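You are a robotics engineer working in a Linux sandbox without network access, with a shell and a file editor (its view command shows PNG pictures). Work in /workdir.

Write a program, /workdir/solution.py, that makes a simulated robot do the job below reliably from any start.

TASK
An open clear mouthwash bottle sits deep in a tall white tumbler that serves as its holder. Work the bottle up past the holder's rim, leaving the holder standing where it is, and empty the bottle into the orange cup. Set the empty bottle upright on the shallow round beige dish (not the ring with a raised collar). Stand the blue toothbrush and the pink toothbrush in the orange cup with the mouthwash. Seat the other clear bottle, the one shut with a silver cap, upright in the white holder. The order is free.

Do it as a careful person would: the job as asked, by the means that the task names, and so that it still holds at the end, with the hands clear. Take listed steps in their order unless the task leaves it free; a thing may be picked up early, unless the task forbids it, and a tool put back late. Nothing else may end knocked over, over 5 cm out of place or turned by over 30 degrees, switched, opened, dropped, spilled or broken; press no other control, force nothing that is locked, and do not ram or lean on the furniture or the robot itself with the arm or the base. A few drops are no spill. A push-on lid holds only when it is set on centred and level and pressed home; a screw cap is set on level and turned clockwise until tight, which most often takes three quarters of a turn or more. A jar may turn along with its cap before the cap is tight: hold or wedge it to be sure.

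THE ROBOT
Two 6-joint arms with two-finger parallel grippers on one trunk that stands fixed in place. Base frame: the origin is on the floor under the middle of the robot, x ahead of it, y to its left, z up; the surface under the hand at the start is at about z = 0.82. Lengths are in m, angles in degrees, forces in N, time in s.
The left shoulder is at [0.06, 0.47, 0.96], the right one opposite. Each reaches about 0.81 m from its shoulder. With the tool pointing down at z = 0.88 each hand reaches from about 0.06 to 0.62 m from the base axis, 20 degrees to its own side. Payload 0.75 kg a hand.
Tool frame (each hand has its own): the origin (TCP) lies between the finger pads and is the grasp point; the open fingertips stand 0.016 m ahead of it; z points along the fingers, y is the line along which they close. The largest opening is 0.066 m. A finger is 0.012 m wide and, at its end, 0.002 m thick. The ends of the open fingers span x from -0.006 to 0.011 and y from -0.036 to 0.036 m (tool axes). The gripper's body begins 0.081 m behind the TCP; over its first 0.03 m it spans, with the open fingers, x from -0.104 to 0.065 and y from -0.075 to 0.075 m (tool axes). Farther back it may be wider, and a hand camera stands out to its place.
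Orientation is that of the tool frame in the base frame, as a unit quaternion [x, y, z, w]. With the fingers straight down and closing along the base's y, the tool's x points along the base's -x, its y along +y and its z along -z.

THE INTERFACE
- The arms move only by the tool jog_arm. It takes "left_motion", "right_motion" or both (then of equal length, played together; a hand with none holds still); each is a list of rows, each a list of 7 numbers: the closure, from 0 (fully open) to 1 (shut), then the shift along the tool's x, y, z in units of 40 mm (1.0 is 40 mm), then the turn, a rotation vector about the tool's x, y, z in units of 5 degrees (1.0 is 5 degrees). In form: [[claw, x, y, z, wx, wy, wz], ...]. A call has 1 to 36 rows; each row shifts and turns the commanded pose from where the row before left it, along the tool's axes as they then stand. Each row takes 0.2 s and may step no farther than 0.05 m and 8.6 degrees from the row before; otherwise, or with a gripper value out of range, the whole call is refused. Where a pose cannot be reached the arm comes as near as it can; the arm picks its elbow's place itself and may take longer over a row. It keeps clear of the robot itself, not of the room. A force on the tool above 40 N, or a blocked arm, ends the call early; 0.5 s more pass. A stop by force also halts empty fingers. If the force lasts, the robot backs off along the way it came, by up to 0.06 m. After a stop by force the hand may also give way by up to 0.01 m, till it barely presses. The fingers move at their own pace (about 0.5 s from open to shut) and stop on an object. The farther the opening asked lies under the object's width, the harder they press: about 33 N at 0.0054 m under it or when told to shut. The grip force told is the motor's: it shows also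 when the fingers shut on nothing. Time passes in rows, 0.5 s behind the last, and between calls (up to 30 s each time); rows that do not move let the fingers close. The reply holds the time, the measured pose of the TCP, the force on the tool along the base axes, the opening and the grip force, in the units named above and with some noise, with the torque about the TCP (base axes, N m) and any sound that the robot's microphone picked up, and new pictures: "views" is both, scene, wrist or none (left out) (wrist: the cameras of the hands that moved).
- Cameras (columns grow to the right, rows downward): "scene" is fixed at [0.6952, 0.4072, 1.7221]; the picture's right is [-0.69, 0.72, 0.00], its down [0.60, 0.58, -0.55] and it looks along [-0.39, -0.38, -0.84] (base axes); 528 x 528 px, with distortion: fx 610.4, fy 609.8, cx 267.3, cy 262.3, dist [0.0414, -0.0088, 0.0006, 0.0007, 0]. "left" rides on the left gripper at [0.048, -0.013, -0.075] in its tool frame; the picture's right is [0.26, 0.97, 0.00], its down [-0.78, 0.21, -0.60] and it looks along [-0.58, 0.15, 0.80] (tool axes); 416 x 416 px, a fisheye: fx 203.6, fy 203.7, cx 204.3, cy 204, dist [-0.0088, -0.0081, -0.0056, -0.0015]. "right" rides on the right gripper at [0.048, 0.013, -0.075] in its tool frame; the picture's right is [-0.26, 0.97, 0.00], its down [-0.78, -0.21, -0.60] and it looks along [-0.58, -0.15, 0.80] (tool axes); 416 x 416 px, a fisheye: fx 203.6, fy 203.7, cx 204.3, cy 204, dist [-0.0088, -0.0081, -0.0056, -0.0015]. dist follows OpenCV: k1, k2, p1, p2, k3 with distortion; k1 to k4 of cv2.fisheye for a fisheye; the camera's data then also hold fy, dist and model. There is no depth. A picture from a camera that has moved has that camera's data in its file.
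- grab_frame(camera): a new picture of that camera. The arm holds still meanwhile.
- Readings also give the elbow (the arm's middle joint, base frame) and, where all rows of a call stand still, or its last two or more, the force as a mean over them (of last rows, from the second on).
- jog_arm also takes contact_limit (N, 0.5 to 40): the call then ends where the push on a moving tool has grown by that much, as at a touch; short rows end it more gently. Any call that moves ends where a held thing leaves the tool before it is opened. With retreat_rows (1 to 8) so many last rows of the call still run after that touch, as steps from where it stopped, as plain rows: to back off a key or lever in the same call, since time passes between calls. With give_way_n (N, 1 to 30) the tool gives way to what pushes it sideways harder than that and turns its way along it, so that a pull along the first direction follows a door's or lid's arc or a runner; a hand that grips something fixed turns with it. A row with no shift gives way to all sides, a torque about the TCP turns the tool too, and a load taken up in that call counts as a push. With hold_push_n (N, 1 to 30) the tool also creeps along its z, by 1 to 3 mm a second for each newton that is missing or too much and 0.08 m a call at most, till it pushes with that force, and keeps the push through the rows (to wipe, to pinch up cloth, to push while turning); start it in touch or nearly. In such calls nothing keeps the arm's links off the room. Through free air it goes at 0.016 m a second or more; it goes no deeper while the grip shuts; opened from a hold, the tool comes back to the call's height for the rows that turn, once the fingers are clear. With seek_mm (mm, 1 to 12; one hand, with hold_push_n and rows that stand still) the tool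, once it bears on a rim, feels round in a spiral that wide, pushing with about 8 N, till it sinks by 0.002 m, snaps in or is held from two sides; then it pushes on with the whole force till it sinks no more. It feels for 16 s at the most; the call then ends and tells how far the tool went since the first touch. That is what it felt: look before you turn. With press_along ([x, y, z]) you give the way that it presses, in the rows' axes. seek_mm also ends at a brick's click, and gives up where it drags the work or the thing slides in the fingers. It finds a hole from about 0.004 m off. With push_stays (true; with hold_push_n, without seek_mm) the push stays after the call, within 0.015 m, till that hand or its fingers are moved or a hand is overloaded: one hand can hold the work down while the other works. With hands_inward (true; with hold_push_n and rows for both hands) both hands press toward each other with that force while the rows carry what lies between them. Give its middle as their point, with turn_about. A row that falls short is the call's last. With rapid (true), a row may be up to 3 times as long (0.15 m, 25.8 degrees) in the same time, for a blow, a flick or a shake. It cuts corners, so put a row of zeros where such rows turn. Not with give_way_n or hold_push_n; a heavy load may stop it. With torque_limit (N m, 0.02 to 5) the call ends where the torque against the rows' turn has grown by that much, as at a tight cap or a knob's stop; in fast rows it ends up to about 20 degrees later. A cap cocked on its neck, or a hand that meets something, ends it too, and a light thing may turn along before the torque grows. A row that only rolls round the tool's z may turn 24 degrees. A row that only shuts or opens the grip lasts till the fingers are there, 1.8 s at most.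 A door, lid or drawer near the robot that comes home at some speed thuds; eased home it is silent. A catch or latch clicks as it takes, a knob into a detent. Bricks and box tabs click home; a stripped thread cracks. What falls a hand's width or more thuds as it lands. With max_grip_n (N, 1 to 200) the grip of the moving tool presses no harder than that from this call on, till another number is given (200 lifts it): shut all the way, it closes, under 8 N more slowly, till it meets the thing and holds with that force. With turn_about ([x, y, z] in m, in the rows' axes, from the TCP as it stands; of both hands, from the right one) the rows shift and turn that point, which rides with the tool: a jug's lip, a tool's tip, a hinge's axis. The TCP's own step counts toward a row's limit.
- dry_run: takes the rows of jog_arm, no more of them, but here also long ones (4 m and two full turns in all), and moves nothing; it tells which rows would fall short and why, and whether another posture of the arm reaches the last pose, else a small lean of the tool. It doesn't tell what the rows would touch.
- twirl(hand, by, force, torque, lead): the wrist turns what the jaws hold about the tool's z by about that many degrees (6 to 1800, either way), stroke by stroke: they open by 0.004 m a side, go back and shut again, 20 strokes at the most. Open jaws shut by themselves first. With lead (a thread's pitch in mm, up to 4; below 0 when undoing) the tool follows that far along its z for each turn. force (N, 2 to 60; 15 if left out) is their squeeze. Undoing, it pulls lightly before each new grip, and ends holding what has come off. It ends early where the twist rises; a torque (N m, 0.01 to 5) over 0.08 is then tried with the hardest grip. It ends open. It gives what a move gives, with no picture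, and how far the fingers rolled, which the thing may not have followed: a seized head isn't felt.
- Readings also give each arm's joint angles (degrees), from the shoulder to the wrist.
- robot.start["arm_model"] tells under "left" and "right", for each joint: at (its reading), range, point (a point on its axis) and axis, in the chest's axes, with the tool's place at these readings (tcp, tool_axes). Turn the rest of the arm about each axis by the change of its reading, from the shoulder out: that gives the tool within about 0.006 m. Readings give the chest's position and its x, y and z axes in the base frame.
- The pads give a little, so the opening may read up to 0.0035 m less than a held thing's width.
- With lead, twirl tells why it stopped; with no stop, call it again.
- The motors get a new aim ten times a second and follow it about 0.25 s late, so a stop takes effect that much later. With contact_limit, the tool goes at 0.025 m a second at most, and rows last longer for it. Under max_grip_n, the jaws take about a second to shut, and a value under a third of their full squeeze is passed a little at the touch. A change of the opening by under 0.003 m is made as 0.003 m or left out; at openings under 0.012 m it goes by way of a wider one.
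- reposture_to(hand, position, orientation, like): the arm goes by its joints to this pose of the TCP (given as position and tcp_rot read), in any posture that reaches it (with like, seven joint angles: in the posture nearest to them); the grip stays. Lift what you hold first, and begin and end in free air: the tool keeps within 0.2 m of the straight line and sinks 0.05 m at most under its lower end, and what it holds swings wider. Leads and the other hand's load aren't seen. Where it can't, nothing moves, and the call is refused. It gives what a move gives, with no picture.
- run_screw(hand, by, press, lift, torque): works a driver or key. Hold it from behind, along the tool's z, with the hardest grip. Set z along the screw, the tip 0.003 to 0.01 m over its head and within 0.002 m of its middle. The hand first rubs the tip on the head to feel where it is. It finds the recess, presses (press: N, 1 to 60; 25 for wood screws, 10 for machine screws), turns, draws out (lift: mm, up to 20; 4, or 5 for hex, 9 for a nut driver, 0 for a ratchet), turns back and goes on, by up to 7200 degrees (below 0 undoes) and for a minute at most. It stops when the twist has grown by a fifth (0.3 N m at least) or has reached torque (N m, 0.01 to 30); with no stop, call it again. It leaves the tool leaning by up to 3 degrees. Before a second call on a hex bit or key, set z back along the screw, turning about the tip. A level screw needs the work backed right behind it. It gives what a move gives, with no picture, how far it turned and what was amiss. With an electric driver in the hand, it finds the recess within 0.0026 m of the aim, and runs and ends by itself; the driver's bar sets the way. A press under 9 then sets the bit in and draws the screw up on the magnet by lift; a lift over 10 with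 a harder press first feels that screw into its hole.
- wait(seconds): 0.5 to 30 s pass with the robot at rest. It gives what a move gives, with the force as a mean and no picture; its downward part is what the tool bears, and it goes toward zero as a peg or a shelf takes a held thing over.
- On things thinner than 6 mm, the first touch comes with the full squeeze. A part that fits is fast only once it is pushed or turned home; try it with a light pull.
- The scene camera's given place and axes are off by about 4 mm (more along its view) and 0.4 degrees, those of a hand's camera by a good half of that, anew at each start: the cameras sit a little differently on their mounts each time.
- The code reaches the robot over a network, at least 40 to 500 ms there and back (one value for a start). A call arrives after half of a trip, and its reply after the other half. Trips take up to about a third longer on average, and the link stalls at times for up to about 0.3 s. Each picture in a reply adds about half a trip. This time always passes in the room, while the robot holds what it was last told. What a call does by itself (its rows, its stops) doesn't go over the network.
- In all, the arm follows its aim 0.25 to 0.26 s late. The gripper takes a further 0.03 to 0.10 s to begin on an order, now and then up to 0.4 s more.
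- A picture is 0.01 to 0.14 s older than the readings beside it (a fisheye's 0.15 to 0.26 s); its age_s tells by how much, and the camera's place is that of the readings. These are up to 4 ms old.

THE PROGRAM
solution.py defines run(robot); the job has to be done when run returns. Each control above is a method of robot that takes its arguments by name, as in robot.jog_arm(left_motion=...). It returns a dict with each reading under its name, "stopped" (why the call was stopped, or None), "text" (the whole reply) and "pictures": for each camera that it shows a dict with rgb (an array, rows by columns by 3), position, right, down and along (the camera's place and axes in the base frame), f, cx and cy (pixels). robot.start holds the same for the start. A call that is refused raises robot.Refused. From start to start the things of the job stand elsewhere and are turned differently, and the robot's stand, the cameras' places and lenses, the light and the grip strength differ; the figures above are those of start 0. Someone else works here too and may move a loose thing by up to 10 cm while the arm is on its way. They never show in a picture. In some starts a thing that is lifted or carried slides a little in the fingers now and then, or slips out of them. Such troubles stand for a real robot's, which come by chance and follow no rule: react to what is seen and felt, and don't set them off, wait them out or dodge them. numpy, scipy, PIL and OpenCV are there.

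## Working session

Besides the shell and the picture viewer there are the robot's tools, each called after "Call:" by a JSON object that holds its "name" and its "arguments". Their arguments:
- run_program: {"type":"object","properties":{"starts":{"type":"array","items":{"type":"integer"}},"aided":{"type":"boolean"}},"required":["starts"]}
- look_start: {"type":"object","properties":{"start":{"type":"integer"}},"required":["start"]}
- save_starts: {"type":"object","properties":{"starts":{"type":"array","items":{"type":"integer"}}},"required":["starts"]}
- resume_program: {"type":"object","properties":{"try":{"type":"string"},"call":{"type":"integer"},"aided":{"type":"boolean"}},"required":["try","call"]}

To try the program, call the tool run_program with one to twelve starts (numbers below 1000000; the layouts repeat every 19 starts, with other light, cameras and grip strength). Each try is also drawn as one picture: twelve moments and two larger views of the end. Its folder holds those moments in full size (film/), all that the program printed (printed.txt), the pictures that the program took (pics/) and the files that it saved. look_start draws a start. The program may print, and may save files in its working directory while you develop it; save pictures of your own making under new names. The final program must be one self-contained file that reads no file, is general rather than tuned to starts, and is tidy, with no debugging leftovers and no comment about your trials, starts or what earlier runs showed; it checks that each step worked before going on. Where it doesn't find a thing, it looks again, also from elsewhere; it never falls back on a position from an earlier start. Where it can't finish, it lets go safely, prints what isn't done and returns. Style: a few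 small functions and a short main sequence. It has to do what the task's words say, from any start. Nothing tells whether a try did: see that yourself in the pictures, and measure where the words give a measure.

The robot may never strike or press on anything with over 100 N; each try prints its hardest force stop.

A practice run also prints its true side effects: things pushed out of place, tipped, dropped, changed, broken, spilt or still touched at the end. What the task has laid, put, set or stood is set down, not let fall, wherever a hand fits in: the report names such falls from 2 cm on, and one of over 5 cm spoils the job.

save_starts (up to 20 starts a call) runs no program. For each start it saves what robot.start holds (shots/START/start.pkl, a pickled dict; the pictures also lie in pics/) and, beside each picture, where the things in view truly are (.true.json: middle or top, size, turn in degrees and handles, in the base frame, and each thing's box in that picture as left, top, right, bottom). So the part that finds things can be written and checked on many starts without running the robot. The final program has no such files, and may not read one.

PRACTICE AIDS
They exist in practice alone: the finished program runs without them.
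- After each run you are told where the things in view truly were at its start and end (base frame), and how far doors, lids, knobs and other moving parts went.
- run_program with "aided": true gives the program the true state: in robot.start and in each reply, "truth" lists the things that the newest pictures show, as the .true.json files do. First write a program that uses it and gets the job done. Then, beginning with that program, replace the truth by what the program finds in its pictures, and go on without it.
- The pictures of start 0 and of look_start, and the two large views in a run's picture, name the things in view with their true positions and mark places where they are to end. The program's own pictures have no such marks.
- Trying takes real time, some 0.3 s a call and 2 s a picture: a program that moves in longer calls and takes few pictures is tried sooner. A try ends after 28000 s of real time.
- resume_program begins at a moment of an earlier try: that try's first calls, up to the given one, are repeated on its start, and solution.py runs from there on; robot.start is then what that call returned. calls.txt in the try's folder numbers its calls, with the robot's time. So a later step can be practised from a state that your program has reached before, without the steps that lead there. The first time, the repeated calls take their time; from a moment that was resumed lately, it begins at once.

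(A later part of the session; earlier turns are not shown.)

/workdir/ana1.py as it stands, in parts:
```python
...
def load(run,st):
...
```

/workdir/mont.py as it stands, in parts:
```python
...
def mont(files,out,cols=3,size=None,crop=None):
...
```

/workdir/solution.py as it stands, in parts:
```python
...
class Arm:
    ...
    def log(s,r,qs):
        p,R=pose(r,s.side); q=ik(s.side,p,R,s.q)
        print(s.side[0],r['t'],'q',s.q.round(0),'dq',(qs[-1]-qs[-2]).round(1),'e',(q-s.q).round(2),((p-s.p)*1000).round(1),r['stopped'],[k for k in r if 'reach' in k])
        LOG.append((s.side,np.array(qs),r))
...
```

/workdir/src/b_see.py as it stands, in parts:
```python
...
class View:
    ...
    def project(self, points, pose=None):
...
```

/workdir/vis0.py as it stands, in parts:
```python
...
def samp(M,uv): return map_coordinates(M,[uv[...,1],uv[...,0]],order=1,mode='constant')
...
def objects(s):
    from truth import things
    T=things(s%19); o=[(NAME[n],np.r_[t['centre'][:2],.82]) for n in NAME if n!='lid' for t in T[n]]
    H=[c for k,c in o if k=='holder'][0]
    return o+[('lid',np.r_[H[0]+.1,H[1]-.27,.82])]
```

```bash
cd /workdir; cat src/b_see.py; cat dev.py; cat t1.py; cat solution.py
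```

```text
# ---------------------------------------------------------------- seeing

# Round things as parts of (colour channel, profile of radius and height above the foot).
BLUER, REDDER, DARKER, EITHER = range(4)
SHAPES = {
    "cup": [(REDDER, [(0.0314, 0.0), (0.0395, 0.090)])],
    "holder": [(BLUER, [(0.026, 0.0), (0.0362, 0.098)])],
    "dish": [(BLUER, [(0.044, 0.0), (0.050, 0.017)])],
    "bottle": [(BLUER, [(0.0236, 0.0), (0.0236, 0.105), (0.016, 0.123)]),
               (BLUER, [(0.013, 0.123), (0.013, 0.138)])],
    "capped": [(BLUER, [(0.0236, 0.0), (0.0236, 0.094), (0.016, 0.109)]),
               (EITHER, [(0.014, 0.110), (0.014, 0.126)])],
}
# Corners of an open finger's outline near its tip, and the hand cameras' mounts (tool frame).
FINGER_OUTLINE = np.array([[0.0146, 0.0447, -0.010], [0.0095, 0.033, 0.016],
                           [-0.0007, 0.033, 0.016], [-0.0125, 0.036, -0.020]])
MOUNT = {side: (np.array([0.0478, 0.0127 * s, -0.075]), turn_z(14.83 * s) @ turn_y(-36.67) @ turn_z(90))
         for side, s in (("right", 1), ("left", -1))}
# Likely size of a camera's errors: shift (m), turn (rad) and its arm's joint offsets (degrees).
ERROR_SIZE = {"scene": np.r_[[0.005] * 3, [0.006] * 3],
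              "right": np.r_[[0.002] * 3, [0.003] * 3, 1.5, 1.5, 1.5, 3, 3, 3]}
ERROR_SIZE["left"] = ERROR_SIZE["right"]

Edges = namedtuple("Edges", "points pixels normals")
Sighting = namedtuple("Sighting", "view name foot support edges")


class View:
    """One picture, where it was taken from, and its colours as they differ from the wood."""

    def __init__(self, reply, camera, errors):
        self.camera, self.errors, self.picture = camera, errors, reply["pictures"][camera]
        self.joints = None if camera == "scene" else read_joints(reply, camera)
        self.rgb = cv2.GaussianBlur(self.picture["rgb"].astype(np.float32), (0, 0), 0.6)
        red, green, blue = cv2.split(self.rgb)
        spots = self.project(table_grid(*WORK_AREA, 0.008))
        wood = np.array([sample(plane, spots) for plane in (red, green, blue)])
        wood = wood[:, (wood[0] > 70) & (wood[0] > wood[2])]
        self.wood = np.median(wood / wood[0], axis=1) if wood.size else np.array([1, 0.88, 0.7])
        light = cv2.GaussianBlur(red, (0, 0), 8) + 30
        dark = -self.rgb.mean(axis=2) / light
        self.channels = [(blue - self.wood[2] * red) / light, (self.wood[1] * red - green) / light, dark, dark]

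    def mount(self, errors):
        """The camera's place and axes on its hand, or in the room for the scene camera."""
        if self.joints is None:
            eye = np.array(self.picture["position"])
            axes = np.column_stack([self.picture[key] for key in ("right", "down", "along")])
        else:
            eye, axes = MOUNT[self.camera]
        return eye + errors[:3], Rotation.from_rotvec(errors[3:6]).as_matrix() @ axes

    def pose(self, errors=None):
        """The camera's place and axes in the room."""
        errors = self.errors[self.camera] if errors is None else errors
        eye, axes = self.mount(errors)
        if self.joints is None:
            return eye, axes
        position, tool = forward(self.camera, self.joints + errors[6:])
        return position + tool @ eye, tool @ axes

    def project(self, points, pose=None):
        eye, axes = pose or self.pose()
        x, y, z = np.moveaxis((points - eye) @ axes, -1, 0)
        k = self.picture["dist"]
        if self.picture["model"] == "fisheye":
            radius = np.hypot(x, y) + 1e-12
            angle = np.minimum(np.arctan2(radius, z), 1.45)
            scale = angle * np.polyval([*k[::-1], 1], angle ** 2) / radius
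            x, y = x * scale, y * scale
        else:
            x, y = x / np.maximum(z, 1e-3), y / np.maximum(z, 1e-3)
            square = np.minimum(x * x + y * y, 2)
            scale = np.polyval([k[4], k[1], k[0], 1], square)
            x, y = (x * scale + 2 * k[2] * x * y + k[3] * (square + 2 * x * x),
                    y * scale + 2 * k[3] * x * y + k[2] * (square + 2 * y * y))
        return np.stack([self.picture["cx"] + self.picture["f"] * x, self.picture["cy"] + self.picture["fy"] * y], -1)


def sample(plane, pixels):
    return map_coordinates(plane, [pixels[..., 1], pixels[..., 0]], order=1, cval=np.nan)


def table_grid(low, high, step, height=TABLE):
    x, y = np.meshgrid(np.arange(low[0], high[0], step), np.arange(low[1], high[1], step), indexing="ij")
    return np.stack([x, y, np.full_like(x, height)], -1)


def unit(vectors):
    return vectors / np.linalg.norm(vectors, axis=-1, keepdims=True)


def part_outline(profile, eye):
    """Outline of a convex round part seen from eye: radius, height, angle and outward normal."""
    corners = np.array([(0, profile[0][1]), *profile, (0, profile[-1][1])])
    sides = np.diff(corners, axis=0)
    normals = unit(sides[:, ::-1] * [1, -1])
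    distance = np.hypot(eye[0], eye[1]) + 1e-9
    lean = normals[:, 1] * eye[2] - (normals * corners[:-1]).sum(axis=1)
    rows = []
    for k in range(1, len(sides)):
        angles = np.linspace(0, 2 * np.pi, int(16 + 700 * corners[k, 0]), endpoint=False)
        below, above = (normals[j, 0] * distance * np.cos(angles) + lean[j] for j in (k - 1, k))
        rim = below * above < 0
        normal = unit(np.outer(np.abs(above[rim]), normals[k - 1]) + np.outer(np.abs(below[rim]), normals[k]))
        rows += [(*corners[k], a, *n) for a, n in zip(angles[rim], normal)]
        if abs(lean[k]) < normals[k, 0] * distance:
            angle = np.arccos(-lean[k] / (normals[k, 0] * distance))
            shown = np.linalg.norm(np.cross(unit(eye), UP)) * np.linalg.norm(sides[k])
            count = int(np.ceil(shown / 0.006))
            rows += [(*(corners[k] + (i + 0.5) / count * sides[k]), a, *normals[k])
                     for i in range(count) for a in (angle, -angle)]
    return np.array(rows)


def outline(name, eye):
    """Points (from the foot), outward normals and channels of a thing's outline seen from eye."""
    parts = [(channel, part_outline(profile, eye)) for channel, profile in SHAPES[name]]
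    radius, height, angle, out, up = np.vstack([rows for _, rows in parts]).T
    angle = angle + np.arctan2(eye[1], eye[0])
    cos, sin = np.cos(angle), np.sin(angle)
    return (np.column_stack([radius * cos, radius * sin, height]), np.column_stack([out * cos, out * sin, up]),
            np.concatenate([np.full(len(rows), channel) for channel, rows in parts]))


def contrast(view, channels, inside, outside):
    """How much each outline point stands out as it should; points lie along the first axis."""
    result = np.zeros(inside.shape[:-1])
    for channel in set(channels):
        mine, plane = channels == channel, view.channels[channel]
        step = sample(plane, inside[mine]) - sample(plane, outside[mine])
        result[mine] = {EITHER: np.abs(step) / 4, DARKER: step / 4}.get(channel, step)
    return np.nan_to_num(result)


def match(view, name, feet):
    """How well the picture shows the thing at each foot position of a grid."""
    pose = view.pose()
    scores = np.zeros(feet.shape[:2])
    for i, j in itertools.product(range(0, feet.shape[0], 14), range(0, feet.shape[1], 14)):
        block = feet[i:i + 14, j:j + 14]
        points, normals, channels = outline(name, pose[0] - block.mean(axis=(0, 1)))
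        inside, outside = (view.project((points + gap * normals)[::2, None, None] + block, pose)
                           for gap in (-0.003, 0.003))
        scores[i:i + 14, j:j + 14] = np.tanh(contrast(view, channels[::2], inside, outside) / 0.07).mean(axis=0)
    return scores


def trace(view, points, tangents, channels, pose, reach):
    """The strongest edge within reach pixels of each outline point, and which are clear ones."""
    pixels = view.project(points, pose)
    along = unit(view.project(points + 1e-4 * tangents, pose) - pixels)
    normals = along[:, ::-1] * [-1, 1]
    steps = np.arange(-reach, reach + 0.1, 0.25)
    line = pixels[:, None] + steps[:, None] * normals[:, None]
    strength = np.mean([contrast(view, channels, line + (k * along - normals)[:, None],
                                 line + (k * along + normals)[:, None]) for k in (-1, 0, 1)], axis=0)
    best, peak = strength.argmax(axis=1), strength.max(axis=1)
    weight = (strength - 0.7 * peak[:, None]).clip(0) * (np.abs(steps - steps[best, None]) < 1.6) + 1e-12
    shift = (weight * steps).sum(axis=1) / weight.sum(axis=1)
    clear = (peak > 0.02) & (best > 0) & (best < len(steps) - 1)
    return Edges(points[clear], (pixels + shift[:, None] * normals)[clear], normals[clear])


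def misfit(view, edges, pose, foot=0):
    """Distance in pixels from each traced edge to its outline point."""
    return ((view.project(edges.points + foot, pose) - edges.pixels) * edges.normals).sum(axis=1)


def measure(view, name, foot, height_doubt=0.003):
    """Fit the thing's outline to the picture, starting from a foot within a few millimetres."""
    pose, first = view.pose(), foot
    pixel = np.linalg.norm(foot + 0.05 * UP - pose[0]) / view.picture["f"]
    for reach in (0.005, 0.003, 0.002):
        points, normals, channels = outline(name, pose[0] - foot)
        tangents = unit(np.cross(points + foot - pose[0], normals))
        edges = trace(view, points + foot, -tangents, channels, pose, max(round(reach / pixel), 2))
        edges = edges._replace(points=edges.points - foot)
        foot = least_squares(lambda f: np.r_[misfit(view, edges, pose, f), (f - first) / [0.02, 0.02, height_doubt]],
                             foot, loss="cauchy", f_scale=0.7, x_scale=0.001).x
    good = np.abs(misfit(view, edges, pose, foot)) < 0.9
    return Sighting(view, name, foot, good.sum() / len(points), Edges(*(column[good] for column in edges)))


def search(views, name, low, high, height=TABLE, taken=()):
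    """The foot position within a rectangle, and off the taken places, that the views agree on."""
    feet = table_grid(low, high, 0.004, height)
    scores = np.mean([match(view, name, feet) for view in views], axis=0)
    for place in taken:
        scores[np.linalg.norm((feet - place)[..., :2], axis=-1) < 0.05] = -1
    return feet[np.unravel_index(scores.argmax(), scores.shape)]


def finger_edges(view):
    """The outline of the open fingers in a hand camera's picture (points in the tool frame)."""
    rows = [(a + t * (b - a), s * (b - a)) for s in (1, -1)
            for a, b, count in zip(FINGER_OUTLINE[:-1] * [1, s, 1], FINGER_OUTLINE[1:] * [1, s, 1], (8, 3, 8))
            for t in np.linspace(0, 1, count + 2)[1:-1]]
    points, tangents = (np.array(column) for column in zip(*rows))
    errors = np.zeros(6)
    for reach in (10, 5, 2):
        edges = trace(view, points, unit(tangents), np.full(len(points), DARKER), view.mount(errors), reach)
        errors = least_squares(lambda e: np.r_[misfit(view, edges, view.mount(e)), 0.3 * e / ERROR_SIZE["right"][:6]],
                               errors, loss="cauchy", f_scale=0.7, x_scale=0.001).x
    return edges


def fit_errors(sightings, fingers):
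    """The cameras' and joints' errors that make all sightings and finger outlines agree."""
    names = sorted({s.name for s in sightings})
    sizes = np.concatenate(list(ERROR_SIZE.values()))
    cuts = np.cumsum([len(size) for size in ERROR_SIZE.values()])
    places = [np.median([s.foot[:2] for s in sightings if s.name == name], axis=0) for name in names]

    def unpack(x):
        errors = dict(zip(ERROR_SIZE, np.split(x[:len(sizes)] * sizes, cuts)))
        return errors, {name: np.r_[xy, TABLE] for name, xy in zip(names, x[len(sizes):].reshape(-1, 2) / 100)}

    def misses(x):
        errors, feet = unpack(x)
        poses = {view: view.pose(errors[view.camera]) for view in {s.view for s in sightings}}
        return ([misfit(s.view, s.edges, poses[s.view], feet[s.name]) for s in sightings],
                [3 * misfit(view, edges, view.mount(errors[view.camera])) for view, edges in fingers])

    x = np.r_[np.zeros(len(sizes)), np.ravel(places) * 100]
    for limit in (8, 3, 2):
        x = least_squares(lambda x: np.concatenate([*sum(misses(x), []), 3 * x[:len(sizes)]]), x,
                          loss="soft_l1", max_nfev=25).x
        sightings = [s for s, miss in zip(sightings, misses(x)[0]) if np.median(np.abs(miss)) < limit]
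    return unpack(x)[0], sightings

import glob, pickle, types, numpy as np, cv2
def lib():
    m=types.ModuleType('m'); exec(compile(''.join(open(f).read() for f in sorted(glob.glob('/workdir/src/[a-y]_*.py'))),'lib','exec'),m.__dict__); return m
np.set_printoptions(precision=2,suppress=True,linewidth=200)
def drawS(m,view,sights,z=2):
    im=cv2.resize(view.picture['rgb'],None,fx=z,fy=z,interpolation=cv2.INTER_CUBIC); pose=view.pose()
    for s in sights:
        for u in view.project(m.outline(s.name,pose[0]-s.foot)[0]+s.foot): cv2.circle(im,tuple(np.round((u+.5)*z-.5).astype(int)),1,(255,0,0),-1)
        for u in s.edges.pixels: cv2.circle(im,tuple(np.round((u+.5)*z-.5).astype(int)),1,(0,170,0),-1)
    return im
from dev import *; import time; from vis0 import objects
m=lib(); print(m.MOUNT['right'][1].round(3),m.MOUNT['left'][1].round(3))
s,L=pickle.load(open('runs/003_start9/log.pkl','rb')); T=dict(objects(9)); T['capped']=T['toner']
err={k:np.zeros(len(v)) for k,v in m.ERROR_SIZE.items()}
V=[m.View(r,c,err) for _,_,r in L for c in r['pictures']]
S=[]; t=time.time()
for i,v in enumerate(V):
    o=f'{i} {v.camera[0]} '
    for n in ('cup','holder','dish'):
        f=m.search([v],n,*m.WORK_AREA); g=m.measure(v,n,f,.02); o+=f'{n} {((g.foot-T[n])*1000).round()} {g.support:.2f} | '
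        if g.support>.45: S.append(g)
    if i%3==0: print(o)
print(time.time()-t); t=time.time()
F=[(v,m.finger_edges(v)) for v in V if v.camera!='scene']; print([len(e.points) for _,e in F])
e,K=m.fit_errors(S,F); print(time.time()-t,len(S),len(K)); err.update(e)
for k,v in e.items(): print(k,v[:3]*1000,v[3:6]*57,v[6:])
for i,v in enumerate(V):
    o=f'{i} {v.camera[0]} '
    for n in ('cup','holder','dish','capped'):
        g=m.measure(v,n,m.search([v],n,T[n][:2]-.03,T[n][:2]+.03))
        if g.support>.35: o+=f'{n} {((g.foot-T[n])*1000).round(1)} {g.support:.2f} | '
    print(o)
import numpy as np, pickle
from scipy.spatial.transform import Rotation as Rot
np.set_printoptions(precision=3,suppress=True,linewidth=200)
def ry(a):
    c,s=np.cos(a),np.sin(a); return np.array([[c,0,s],[0,1,0],[-s,0,c]])
def rz(a):
    c,s=np.cos(a),np.sin(a); return np.array([[c,-s,0],[s,c,0],[0,0,1]])
def ori(az,pitch,roll=0): return rz(np.radians(az))@ry(np.radians(90+pitch))@rz(np.radians(roll))
SIGN={'right':np.ones(6),'left':np.array([-1,1,1,-1,1,-1])}
SH={'right':np.array([.06,-.47,.96]),'left':np.array([.06,.47,.96])}
LO=np.array([-175,-104,2,-175,-105,-175]); HI=np.array([175,70,178,175,126,175])
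def fk(side,q):
    a=np.radians(q); A=rz(a[0])@ry(a[1]); B=A@ry(a[2]); R=B@rz(a[3])@ry(a[4])@rz(a[5])
    return SH[side]+A@[.06,0,.3]+B[:,2]*.3+R[:,2]*.2,R
def ik(side,p,R,near):
    w=p-.2*R[:,2]-SH[side]; a1=np.arctan2(w[1],w[0]); r=np.hypot(w[0],w[1]); d=np.linalg.norm(w); u=np.hypot(.06,.3); b=np.arctan2(.06,.3)
    if d>u+.3: return None
    a2=np.arctan2(r,w[2])-np.arccos((u*u+d*d-.09)/(2*u*d))-b
    a3=np.pi-np.arccos((u*u+.09-d*d)/(.6*u))+b
    W=(rz(a1)@ry(a2+a3)).T@R; out=[]
    for s in (1,-1):
        out.append(np.degrees([a1,a2,a3,np.arctan2(s*W[1,2],s*W[0,2]),s*np.arccos(W[2,2].clip(-1,1)),np.arctan2(s*W[2,1],-s*W[2,0])]))
    return min(out,key=lambda q:abs(q-near).sum())
def Q(r,side): return np.array(r[side+'_joint angles'])[[0,1,3,4,5,6]]*SIGN[side]
def pose(r,side): return np.array(r[side+'_position']),Rot.from_quat(r[side+'_tcp_rot']).as_matrix()
LOG=[]
class Arm:
    def __init__(s,robot,side):
        s.r=robot; s.side=side; s.p,s.R=pose(robot.start,side); s.c=0; s.q=ik(side,s.p,s.R,Q(robot.start,side))
    def rows(s,poses,hold):
        rows=[]
        for p,R in poses:
            rows.append([s.c,*(s.R.T@(p-s.p)/.04),*(np.degrees(Rot.from_matrix(s.R.T@R).as_rotvec())/5)]); s.p,s.R=p,R
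        return [[float(x) for x in a] for a in rows+[[s.c,0,0,0,0,0,0]]*hold]
    def go(s,p,R,c=None,views='none',hold=2,quiet=False,**k):
        if c is not None: s.c=c
        p=np.array(p,float); dv=Rot.from_matrix(s.R.T@R).as_rotvec()
        n=max(1,int(np.ceil(max(np.linalg.norm(p-s.p)/.03,np.degrees(np.linalg.norm(dv))/7))))
        poses=[(s.p+(p-s.p)*t,s.R@Rot.from_rotvec(dv*t).as_matrix()) for t in np.arange(1,n+1)/n]
        q=s.q; qs=[q]
        for a,b in poses:
            q2=ik(s.side,a,b,q)
            if q2 is None or (q2<LO+4).any() or (q2>HI-4).any() or abs(q2-q).max()>20 or abs(q2[4])<12: print('skip',p,q2); return
            q=q2; qs.append(q)
        s.q=q
        r=s.r.jog_arm(**{s.side+'_motion':s.rows(poses,hold)},views=views,**k)
        s.log(r,qs); return r
    def log(s,r,qs):
        p,R=pose(r,s.side); q=ik(s.side,p,R,s.q)
        print(s.side[0],r['t'],'q',s.q.round(0),'dq',(qs[-1]-qs[-2]).round(1),'e',(q-s.q).round(2),((p-s.p)*1000).round(1),r['stopped'],[k for k in r if 'reach' in k])
        LOG.append((s.side,np.array(qs),r))
    def post(s,p,R,near):
        p=np.array(p,float); q=ik(s.side,p,R,near); like=np.insert(q*SIGN[s.side],2,0)
        r=s.r.reposture_to(hand=s.side,position=list(map(float,p)),orientation=list(map(float,Rot.from_matrix(R).as_quat())),like=list(map(float,like)))
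        q0=s.q; s.p,s.R,s.q=p,R,q; s.log(r,[q0,q]); return r
def run(robot):
    R=Arm(robot,'right'); L=Arm(robot,'left')
    T={t['name']:np.array(t['centre']) for t in robot.start['truth'] if 'centre' in t and 'size' in t}
    H=T['toothbrush tumbler']; C=T['bleed cup']
    rng=np.random.default_rng(int(H[0]*1000+C[0]*1e4))
    print(robot.dry_run(right_motion=[[0,0,0,1,0,0,0]])['text']); print(robot.dry_run(right_motion=[[0,0,0,15,0,0,0]])['text'])
    L.go([.3,.35,1.15],ori(-20,90))
    for A,B,sg in ((R,L,1),(L,R,-1)):
        M=H if sg>0 else C
        az=np.degrees(np.arctan2(M[1]-SH[A.side][1],M[0]-.06))
        A.go([M[0]-.03,M[1]-.04*sg,1.08],ori(az,75),views='both')
        for k in range(9):
            A.go([M[0]-.02+rng.uniform(-.05,.05),M[1]-.04*sg+rng.uniform(-.05,.05),rng.uniform(1.0,1.08)],ori(az+rng.uniform(-25,25),rng.uniform(55,90),rng.uniform(-60,60)),views='wrist')
        A.go([M[0]-.03,M[1]-.04*sg,1.06],ori(az,70),views='wrist')
        if sg>0:
            for dz in [-4]*8+[4]*10: A.go(A.p+[0,0,dz/1000],A.R,hold=1)
            A.go(A.p,A.R,hold=10)
        A.post([M[0]-.05,M[1]-.08*sg,1.06],ori(az,10),np.array([az,0,100,0,-30,0]))
        for k in range(6):
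            A.go([M[0]-.05+rng.uniform(-.02,.02),M[1]-.09*sg+rng.uniform(-.02,.02),rng.uniform(1.05,1.08)],ori(az+rng.uniform(-15,15),rng.uniform(5,15),rng.uniform(-50,50)),views='wrist')
        A.post([.3,-.35*sg,1.15],ori(20*sg,90),np.array([az,0,100,0,90,0]))
    pickle.dump((robot.start,LOG),open('log.pkl','wb'))
```

```bash
cd /workdir; cat plan0.py; cat truth.py; cat mont.py; cat t2.py; sed -n 1,200p vis0.py | head -80; ls runs/003_start9 runs/003_start9/pics | head -80
```

```text
from core import *; from truth import things
import itertools
def box(x,y,z,step=.022):
    ax=[np.linspace(a,b,int(np.ceil((b-a)/step))+1) for a,b in (x,y,z)]
    return np.array(list(itertools.product(*ax)))
HAND=np.vstack([box((-.035,.035),(-.075,.075),(-.105,-.081)),box((-.104,-.05),(-.024,.024),(-.125,-.081)),box((.04,.065),(-.03,.03),(-.1,-.075)),box((-.03,.03),(-.03,.03),(-.23,-.12),.04),
   box((-.025,.025),(-.07,.07),(-.06,-.06)),[[.005,y*s,z] for s in (1,-1) for y,z in ((.036,.016),(.047,-.01),(.06,-.035))]])
def clear(P,obs):
    d=P[...,2].min()-.82
    for x,y,r,top in obs:
        a=np.hypot(P[...,0]-x,P[...,1]-y)-r; b=P[...,2]-top
        d=min(d,np.where((a>0)&(b>0),np.hypot(a,b),np.maximum(a,b)).min())
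    return d
def interp(keys):
    out=[np.array(keys[0],float)]
    for a,b in zip(keys,keys[1:]):
        a,b=np.array(a,float),np.array(b,float); n=int(np.ceil(max(np.linalg.norm((b-a)[:3])/.025,np.linalg.norm((b-a)[3:])/6,1)))
        out+=[a+(b-a)*t for t in np.arange(1,n+1)/n]
    return out
def joints(poses,q):
    Qs=[]
    for p,R in poses:
        q2=ik('right',p,R,q)
        if q2 is None or (Qs and abs(q2-q).max()>25): return None
        q=q2; Qs.append(q)
    return np.array(Qs)
def margin(Qs): return min((Qs-LO).min(),(HI-Qs).min(),abs(Qs[:,4]).min()-10)
AL=10; b=np.array([-np.cos(np.radians(AL)),0,-np.sin(np.radians(AL))]); mouth=.06*b
A=np.linspace(0,2*np.pi,8,endpoint=False); e1=np.array([0,1,0]); e2=np.cross(b,e1)
BOT=np.array([mouth-b*h+r*(np.cos(a)*e1+np.sin(a)*e2) for h,r in ((0,.013),(.033,.024),(.06,.024),(.085,.024),(.11,.024),(.138,.024)) for a in A])
def pour(C,az,P,s):
    out=[]
    for rho in np.arange(0,161,6.):
        R=ori(az,np.interp(rho,[0,70],[AL,P]),s*rho); ax=R@b; tilt=np.degrees(np.arccos(ax[2].clip(-1,1)))
        h=np.interp(tilt,[0,30,55,90,135],[.19,.13,.065,.04,.035]); back=np.interp(tilt,[0,55,90,135],[.02,.02,.015,0])
        u=ax[:2]/max(np.linalg.norm(ax[:2]),.3)
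        out.append((np.r_[C-back*u,.91+h]-R@mouth,R))
    return out,tilt
def best(H,C,D,T,seated):
    obs=[(*C,.04,.91),(*H,.036,.918),(*H,.024,.951) if seated else (*T,.024,.946),(H[0]+.2,H[1]-.09,.025,.865),(H[0]+.2,H[1]-.14,.025,.865),(H[0]+.2,H[1]-.19,.025,.865)]
    azD=np.degrees(np.arctan2(D[1]+.47,D[0]-.06)); azC=np.degrees(np.arctan2(C[1]+.47,C[0]-.06)); G=[];Pn=[]
    for ag in azD+np.arange(-60,61,10):
        u=np.array([np.cos(np.radians(ag)),np.sin(np.radians(ag))])
        keys=[[*(D-.06*u),1.08,ag,AL,0],[*(D-.06*u),.915,ag,AL,0],[*D,.905,ag,AL,0],[*D,1.04,ag,AL,0]]
        poses=[(k[:3],ori(*k[3:])) for k in interp(keys)]
        c=min(clear(p+HAND@R.T,obs) for p,R in poses)
        for q4 in (0,):
            Qs=joints(poses[::-1],np.array([azD,0,120,0,-40,0]))
            if Qs is not None: G.append((min(c*1000,margin(Qs)*2),c,margin(Qs),ag,Qs[0],keys[-1]))
    for ap,P,s in itertools.product(azC+np.arange(-60,61,15),(20,27,34),(1,-1)):
        poses,tilt=pour(C,ap,P,s); c=min(clear(p+np.vstack([HAND,BOT])@R.T,obs) for p,R in poses); Pn.append((c,ap,P,s,poses,tilt))
    res=(-99,)
    for g in sorted(G,key=lambda g:-g[0]):
        for c,ap,P,s,poses,tilt in sorted(Pn,key=lambda g:-g[0]):
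            if min(g[0],c*1000)<=res[0]: break
            carry=[(k[:3],ori(*k[3:])) for k in interp([g[5],[*poses[0][0],ap,AL,0]])]
            Qs=joints(carry+poses,g[4])
            if Qs is None: continue
            sc=min(g[0],c*1000,margin(Qs)*2)
            if sc>res[0]: res=(round(sc),'gc',round(g[1]*1000),'pc',round(c*1000),'m',round(g[2]),round(margin(Qs)),'ag',round(g[3]-azD),'ap',round(ap-azC),P,s,round(tilt))
    return res
if __name__=='__main__':
  for s in range(19):
    T=things(s); H,C,D,To=[np.array(T[n][0]['centre'][:2]) for n in ['toothbrush tumbler','bleed cup','soil pipe dust cap','face toner bottle']]
    print(s,*best(H,C,D,To,False),' | ',*best(H,C,D,To,True))
import json, pickle, numpy as np
def things(s):
    T={}; seen=[]
    for c in ['scene','left','right']:
        for t in json.load(open(f'/workdir/shots/{s}/pics/000_{c}.true.json'))['things']:
            if 'centre' in t and 'size' in t and (t['name'],t['centre']) not in seen:
                seen.append((t['name'],t['centre']))
                T.setdefault(t['name'],[]).append(t)
    return T
def start(s): return pickle.load(open(f'/workdir/shots/{s}/start.pkl','rb'))
import sys
from PIL import Image, ImageDraw
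def mont(files,out,cols=3,size=None,crop=None):
    ims=[Image.open(f).convert('RGB') if isinstance(f,str) else Image.fromarray(f) for f in files]
    if crop: ims=[i.crop(crop) for i in ims]
    size=size or ims[0].size[0]
    h=int(size*ims[0].size[1]/ims[0].size[0])
    M=Image.new('RGB',(size*cols,h*((len(ims)+cols-1)//cols)))
    for k,i in enumerate(ims):
        i=i.resize((size,h),Image.BICUBIC)
        if isinstance(files[k],str): ImageDraw.Draw(i).text((2,2),files[k].split('/')[-1],fill=(255,255,0))
        M.paste(i,(size*(k%cols),h*(k//cols)))
    M.save(out)
if __name__=='__main__':
    mont(sys.argv[4:],sys.argv[1],int(sys.argv[2]),int(sys.argv[3]))
from dev import *; import vis0; from mont import mont; from truth import start
m=lib()
s,L=pickle.load(open('runs/003_start9/log.pkl','rb')); s2,L2=pickle.load(open('runs/002_start0/log.pkl','rb'))
P=[(L[2][3-1]['pictures']['right'],9),(L[6][2]['pictures']['right'],9),(L2[6][3]['pictures']['right'],0),(L2[8][3]['pictures']['right'],0),(start(8)['pictures']['right'],8),(start(13)['pictures']['scene'],13)]
ims=[]
for name,z,R in (('holder',.098,.045),('dish',.017,.06)):
  for pic,st in P:
    objs=vis0.objects(st); F=vis0.fit(pic,objs,search=7 if pic['model']=='fisheye' else 1.4); c=dict(objs)[name]
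    g=np.linspace(-R,R,230); X=np.stack([*np.meshgrid(g,g),np.full((230,230),z)],-1)+c
    uv=vis0.project(pic,X,F['pos'],F['R']).astype(np.float32); im=cv2.remap(pic['rgb'],uv[...,0],uv[...,1],cv2.INTER_CUBIC).astype(np.float32)
    lo,hi=np.percentile(im,[3,99.7]); ims.append(((im-lo)/(hi-lo)*255).clip(0,255).astype(np.uint8))
mont(ims,'v/a.png',6,230)
import numpy as np, cv2
from geo import project, camR
from scipy.ndimage import map_coordinates
from scipy.spatial.transform import Rotation as Rot
from scipy.optimize import least_squares
SHAPE={'cup':[(.031,0),(.04,.09)],'holder':[(.028,0),(.036,.098)],'dish':[(.045,0),(.05,.017)],'lid':[(.014,0),(.014,.016)],
       'toner':[(.024,0),(.024,.094),(.015,.110)]}
CH={'cup':'red','holder':'blue','dish':'blue','lid':'blue','toner':'blue'}
def maps(pic):
    I=cv2.GaussianBlur(pic['rgb'].astype(np.float32),(0,0),.6)
    g=np.mgrid[.25:.5:.005,-.4:.4:.005].reshape(2,-1).T; uv=project(pic,np.c_[g,np.full(len(g),.82)]).round().astype(int)
    ok=(uv>=0).all(1)&(uv<I.shape[0]).all(1); s=I[uv[ok,1],uv[ok,0]]; s=s[s[:,0]>70]
    kg,kb=np.median(s[:,1]/s[:,0]),np.median(s[:,2]/s[:,0])
    S=cv2.GaussianBlur(I[...,0],(0,0),8)+30
    return {'blue':(I[...,2]-kb*I[...,0])/S,'red':(kg*I[...,0]-I[...,1])/S,'lum':I.mean(2)/S}
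def contour(prof,c,eye,n=40,m=6):
    """points, outward 3D directions"""
    v=eye-c; d=np.hypot(v[0],v[1]); a0=np.arctan2(v[1],v[0]); h=v[2]
    pr=np.array([(0,prof[0][1])]+list(prof)+[(0,prof[-1][1])]); e=np.diff(pr,axis=0); N=np.c_[e[:,1],-e[:,0]]/np.linalg.norm(e,axis=1)[:,None]
    A=(np.arange(n)+.5)*2*np.pi/n; P=[];T=[]
    f=[N[k,0]*(d*np.cos(A)-pr[k,0])+N[k,1]*(h-pr[k,1]) for k in range(len(N))]
    for k in range(1,len(N)):
        for a,f0,f1 in zip(A,f[k-1],f[k]):
            if f0*f1<0: nn=N[k-1]*abs(f1)+N[k]*abs(f0); P.append((pr[k,0],a,pr[k,1])); T.append(nn/np.linalg.norm(nn))
    for k in range(1,len(N)-1):
        cs=(pr[k,0]-N[k,1]*(h-pr[k,1])/N[k,0])/d
        if abs(cs)<1:
            mm=max(1,int(round(np.linalg.norm(e[k])/.008)))
            for t in (np.arange(mm)+.5)/mm:
                for s in (1,-1): q=pr[k]+t*e[k]; P.append((q[0],s*np.arccos(cs),q[1])); T.append(N[k])
    P=np.array(P);T=np.array(T); a=P[:,1]+a0
    return c+np.c_[P[:,0]*np.cos(a),P[:,0]*np.sin(a),P[:,2]],np.c_[T[:,0]*np.cos(a),T[:,0]*np.sin(a),T[:,1]]
def normals(pic,P,N,pos,R):
    uv=project(pic,P,pos,R); T=np.cross(N,P-pos); T/=np.linalg.norm(T,axis=1)[:,None]
    t=project(pic,P+T*1e-4,pos,R)-uv; n=np.c_[t[:,1],-t[:,0]]; n/=np.linalg.norm(n,axis=1)[:,None]
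    n*=np.sign(((project(pic,P+N*1e-4,pos,R)-uv)*n).sum(1))[:,None]
    return uv,n
def samp(M,uv): return map_coordinates(M,[uv[...,1],uv[...,0]],order=1,mode='constant')
def edges(M,uv,n,W):
    s=np.arange(-W-1,W+1.01,.25); t=np.c_[n[:,1],-n[:,0]]
    V=sum(samp(M,uv[:,None]+s[None,:,None]*n[:,None]+k*t[:,None]) for k in (-1,0,1))/3
    D=V[:,:-8]-V[:,8:]; s=s[4:-4]; k=D.argmax(1); top=D.max(1)
    w=(D-.7*top[:,None]).clip(0)*(abs(s[None]-s[k][:,None])<1.6)+1e-12
    return (w*s).sum(1)/w.sum(1),top*(k>0)*(k<len(s)-1)
def fit(pic,objs,shape=SHAPE,search=7,ret=False):
    M=maps(pic); pos0=np.array(pic['position']); R0=camR(pic); lum=pic['rgb'].max(2).astype(np.float32); dark=cv2.erode(lum,np.ones((7,7)))
    C=[(k,)+contour(shape[k],c,pos0) for k,c in objs]
    g=np.radians(np.arange(-search,search+.1,.7)); rv=np.stack(np.meshgrid(g,g,g[::2]),-1).reshape(-1,3); Rs=R0@Rot.from_rotvec(rv).as_matrix(); sc=0
    for k,P,N in C:
        uv,n=normals(pic,P,N,pos0,R0); cam=np.einsum('pi,kij->kpj',P-pos0,Rs); U=project(pic,cam,np.zeros(3),np.eye(3))
        sc=sc+np.tanh((samp(M[CH[k]],U-2.5*n)-samp(M[CH[k]],U+2.5*n))/.08).mean(1)
    x=np.r_[0,0,0,(R0@rv[sc.argmax()])]
    for W in (5,3,2.5,2):
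        pos,R=pos0+x[:3],Rot.from_rotvec(x[3:]).as_matrix()@R0; O=[]
        for k,c in objs:
            P,N=contour(shape[k],c,pos); uv,n=normals(pic,P,N,pos,R); s,top=edges(M[CH[k]],uv,n,W)
            ok=(top>.025)&(samp(dark,uv)>(12 if k=='cup' else 25))
            if ok.mean()>.4: O.append((k,P[ok],(uv+s[:,None]*n)[ok],n[ok],N[ok],c))
        if not O: return None
        P,U,n=[np.concatenate([o[i] for o in O]) for i in (1,2,3)]
        f=lambda x:np.r_[((project(pic,P,pos0+x[:3],Rot.from_rotvec(x[3:]).as_matrix()@R0)-U)*n).sum(1),x[:3]/.04,x[3:]/.2]
        r=least_squares(f,x,loss='cauchy',f_scale=.5); x=r.x
    cov=np.linalg.inv(r.jac.T@r.jac)*.3**2
    return dict(x=x,pos=pos0+x[:3],R=Rot.from_rotvec(x[3:]).as_matrix()@R0,O=O,res=r.fun[:-6],cov=cov)
def draw(pic,F,objs,shape=SHAPE,z=2):
    im=cv2.resize(pic['rgb'],None,fx=z,fy=z,interpolation=cv2.INTER_CUBIC)
    for k,c in objs:
        for u in project(pic,contour(shape[k],c,F['pos'])[0],F['pos'],F['R']): cv2.circle(im,tuple(np.round((u+.5)*z-.5).astype(int)),1,(0,160,0),-1)
    for o in F['O']:
        for u in o[2]: cv2.circle(im,tuple(np.round((u+.5)*z-.5).astype(int)),1,(255,0,0),-1)
    return im
NAME={'bleed cup':'cup','toothbrush tumbler':'holder','soil pipe dust cap':'dish','lid':'lid','face toner bottle':'toner'}
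def objects(s):
    from truth import things
    T=things(s%19); o=[(NAME[n],np.r_[t['centre'][:2],.82]) for n in NAME if n!='lid' for t in T[n]]
    H=[c for k,c in o if k=='holder'][0]
    return o+[('lid',np.r_[H[0]+.1,H[1]-.27,.82])]
runs/003_start9:
calls.txt
film
film.png
log.pkl
pics
printed.txt
solution.py

runs/003_start9/pics:
000_left.json
000_left.png
000_right.json
000_right.png
000_scene.json
000_scene.png
004_right.json
004_right.png
004_scene.json
004_scene.png
005_right.json
005_right.png
006_right.json
006_right.png
008_right.json
008_right.png
009_right.json
009_right.png
011_right.json
011_right.png
012_right.json
012_right.png
014_right.json
014_right.png
015_right.json
015_right.png
017_right.json
017_right.png
018_right.json
018_right.png
044_right.json
044_right.png
045_right.json
045_right.png
046_right.json
046_right.png
048_right.json
048_right.png
051_left.json
051_left.png
051_scene.json
051_scene.png
052_left.json
052_left.png
053_left.json
053_left.png
054_left.json
054_left.png
056_left.json
056_left.png
057_left.json
057_left.png
058_left.json
058_left.png
060_left.json
060_left.png
061_left.json
061_left.png
063_left.json
063_left.png
064_left.json
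064_left.png
067_left.json
067_left.png
068_left.json
068_left.png
069_left.json
069_left.png
071_left.json
071_left.png
```

View /workdir/start0/pics/000_scene.png

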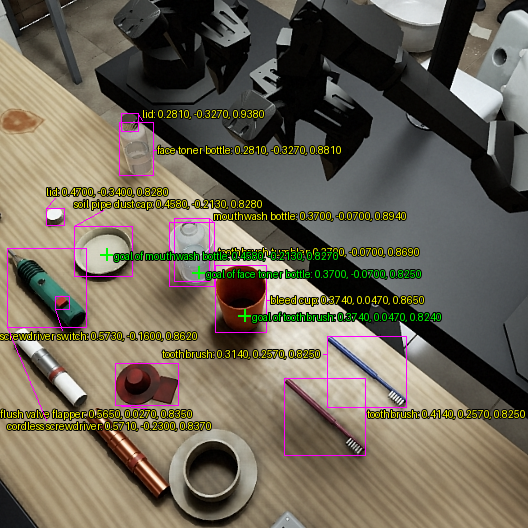

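```bash
cd /workdir; python t2.py; python - <<'E'
from mont import mont
import glob
f=sorted(glob.glob('runs/003_start9/pics/*_right.png'))
mont([f[1],f[2],f[5],f[6],f[11],f[13]],'v/b.png',3,520)
E
```

```text
(no output)
```

View /workdir/v/a.png

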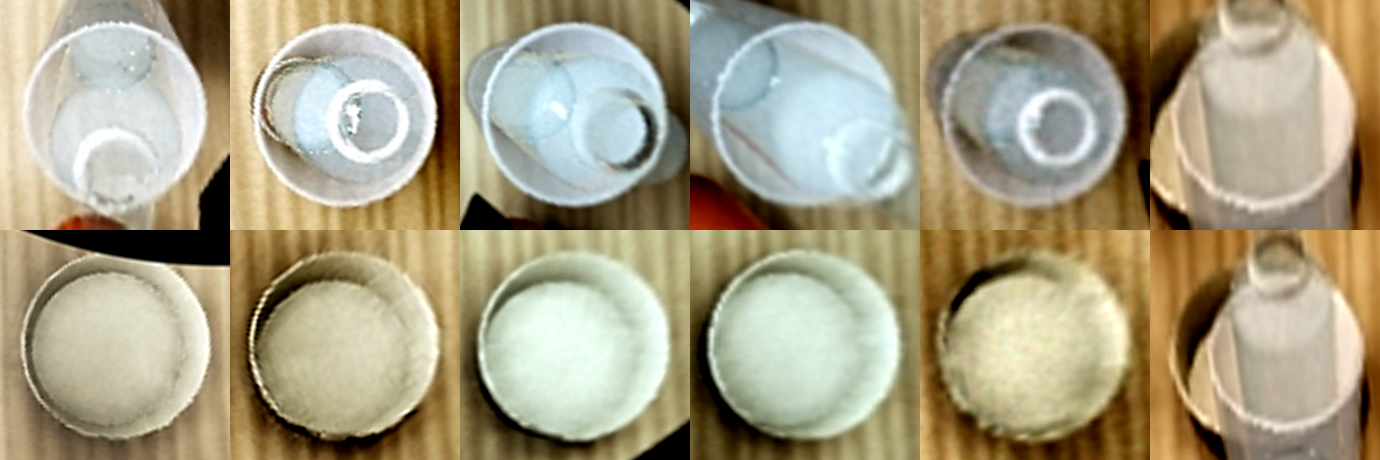

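View /workdir/v/b.png

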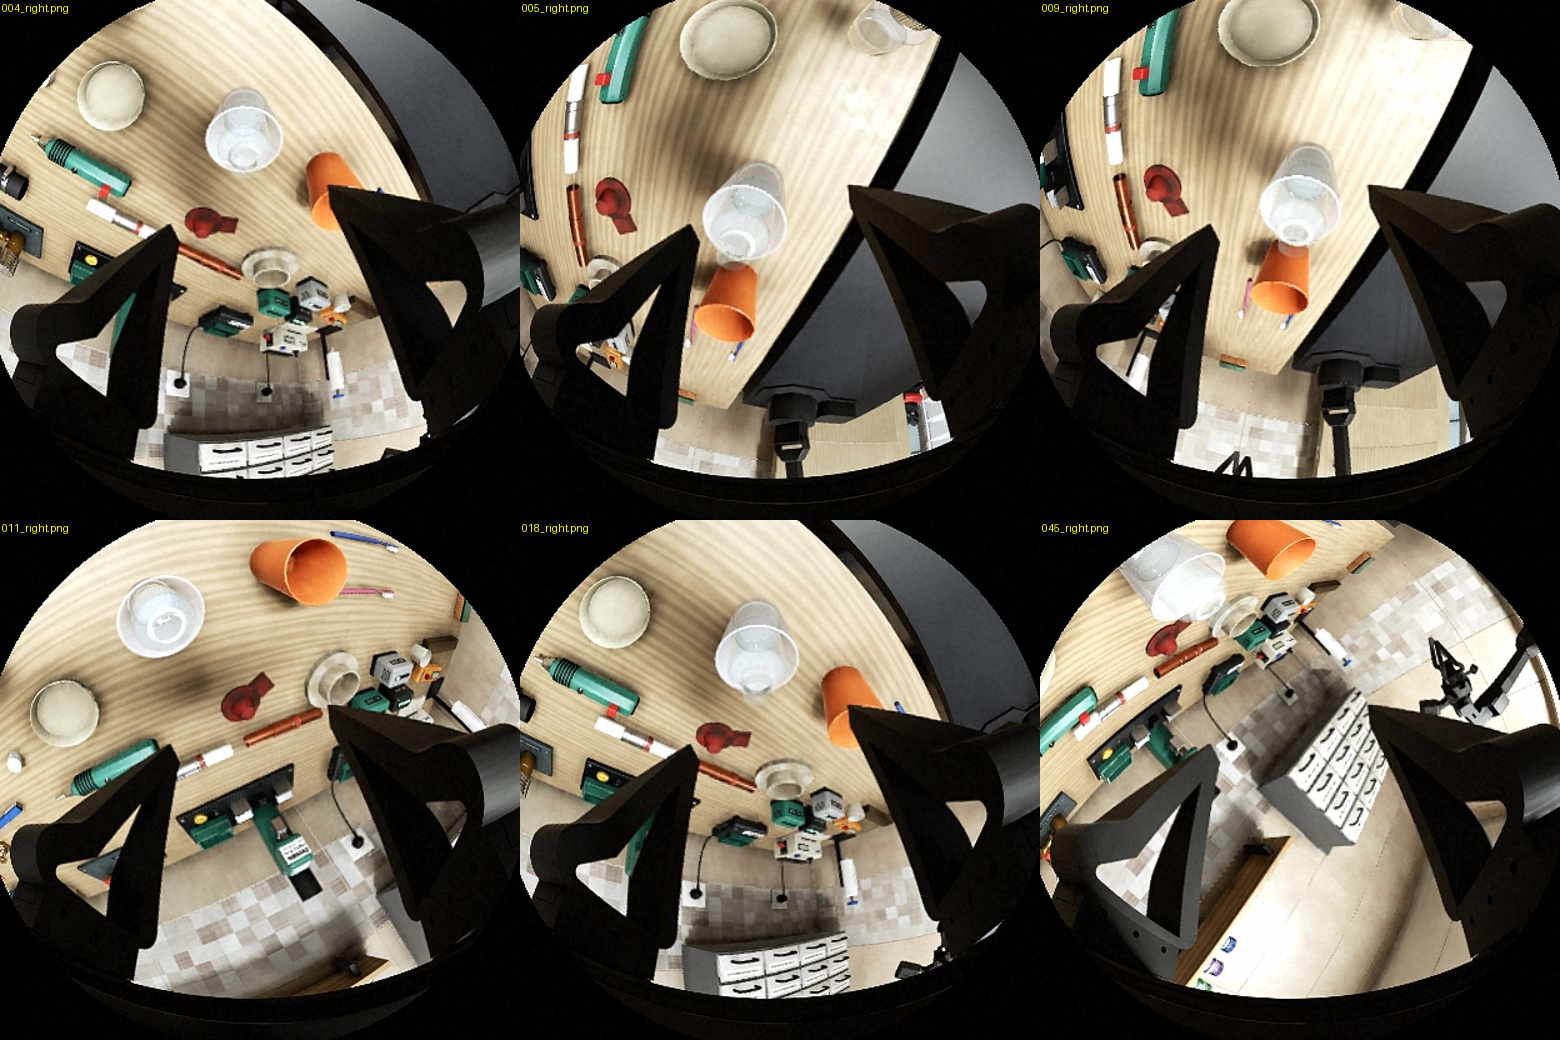

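```bash
cd /workdir; cat > t3.py <<'E'
from dev import *; import vis0; from truth import start
from scipy.ndimage import map_coordinates
import matplotlib; matplotlib.use('Agg'); import matplotlib.pyplot as plt
s,L=pickle.load(open('runs/003_start9/log.pkl','rb')); s2,L2=pickle.load(open('runs/002_start0/log.pkl','rb'))
P=[(p,9) for _,_,r in L for c,p in r['pictures'].items() if c!='scene']+[(p,0) for *_,r in L2 for c,p in r['pictures'].items() if c!='scene']
out=[]
for pic,st in P:
    objs=[o for o in vis0.objects(st) if o[0] in('cup','holder','dish','lid')]; F=vis0.fit(pic,objs)
    if F is None or len(F['O'])<3: continue
    out.append((pic,st,F['pos'],F['R']))
pickle.dump(out,open('v/posed.pkl','wb')); print(len(P),len(out))
E
python t3.py 2>&1 | tail -3
```

```text
    import matplotlib; matplotlib.use('Agg'); import matplotlib.pyplot as plt
    ^^^^^^^^^^^^^^^^^
ModuleNotFoundError: No module named 'matplotlib'
```

```bash
cd /workdir; sed -i '/matplotlib/d' t3.py; python t3.py; cat > t4.py <<'E'
from dev import *; import vis0; from mont import mont
P=pickle.load(open('v/posed.pkl','rb'))
# mean ridge strength over (radius,height) for each thing
ims=[]
for name,rr,zz in (('holder',(.004,.044),(.085,.155)),('dish',(.02,.06),(-.01,.06)),('toner',(.0,.04),(.08,.15)),('cup',(.01,.05),(.05,.12))):
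    r=np.linspace(*rr,81); z=np.linspace(*zz,141); A=np.linspace(0,2*np.pi,36,endpoint=False); acc=np.zeros((141,81)); n=0
    for pic,st,pos,R in P:
        c=dict(vis0.objects(st))[name]; d=np.linalg.norm(c-pos)
        u=vis0.project(pic,c[None]+[0,0,.1],pos,R)[0]
        if d>.42 or np.hypot(*(u-205))>175: continue
        I=pic['rgb'].astype(np.float32)[...,2 if name!='cup' else 0]; 
        rid=(cv2.GaussianBlur(I,(0,0),.6)-cv2.GaussianBlur(I,(0,0),1.6))/(cv2.GaussianBlur(I,(0,0),6)+30)
        X=np.stack([r[None,:,None]*np.cos(A)+0*z[:,None,None],r[None,:,None]*np.sin(A)+0*z[:,None,None],z[:,None,None]+0*r[None,:,None]+0*A],-1)+c
        acc+=np.tanh(vis0.samp(rid,vis0.project(pic,X,pos,R))/.04).mean(-1); n+=1
    acc/=n; from scipy.ndimage import maximum_filter,minimum_filter
    pk=np.argwhere((acc==maximum_filter(acc,9))&(acc>.08)); print(name,n,[(round(r[j]*1000,1),round(z[i]*1000,1),round(acc[i,j],2)) for i,j in pk])
    ims.append(np.repeat((128+acc[::-1]*250).clip(0,255).astype(np.uint8)[...,None],3,2))
mont(ims,'v/a.png',4,243)
E
python t4.py | sed 's/np.float64//g'
```

```text
47 30
holder 26 [((34.5), (97.5), (0.7)), ((4.5), (101.0), (0.08)), ((18.5), (106.5), (0.1)), ((27.0), (109.5), (0.18)), ((13.0), (117.0), (0.12)), ((21.0), (117.0), (0.2)), ((4.0), (122.0), (0.11)), ((11.5), (127.0), (0.31)), ((5.5), (131.0), (0.11)), ((9.5), (141.5), (0.2)), ((6.5), (146.0), (0.14)), ((4.0), (149.5), (0.11))]
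dish 11 [((39.0), (2.0), (0.28)), ((55.5), (3.0), (0.13)), ((29.0), (5.5), (0.14)), ((33.0), (9.5), (0.1)), ((48.0), (15.5), (0.82)), ((42.0), (22.0), (0.23)), ((29.5), (35.0), (0.08))]
toner 1 [((0.0), (80.0), (1.0)), ((20.0), (84.0), (0.33)), ((39.0), (94.0), (0.09)), ((18.5), (107.0), (0.66)), ((29.0), (112.0), (0.12)), ((0.0), (114.5), (0.32)), ((15.5), (118.0), (0.43)), ((24.0), (123.0), (0.25)), ((0.0), (130.0), (0.26)), ((19.0), (132.0), (0.16)), ((27.0), (132.5), (0.11)), ((29.5), (139.0), (0.16)), ((6.5), (144.0), (0.1)), ((0.0), (145.5), (0.86)), ((32.0), (147.0), (0.14)), ((39.0), (147.5), (0.1)), ((24.5), (148.5), (0.11))]
cup 25 [((43.5), (86.0), (0.1)), ((39.5), (91.0), (0.32))]
```

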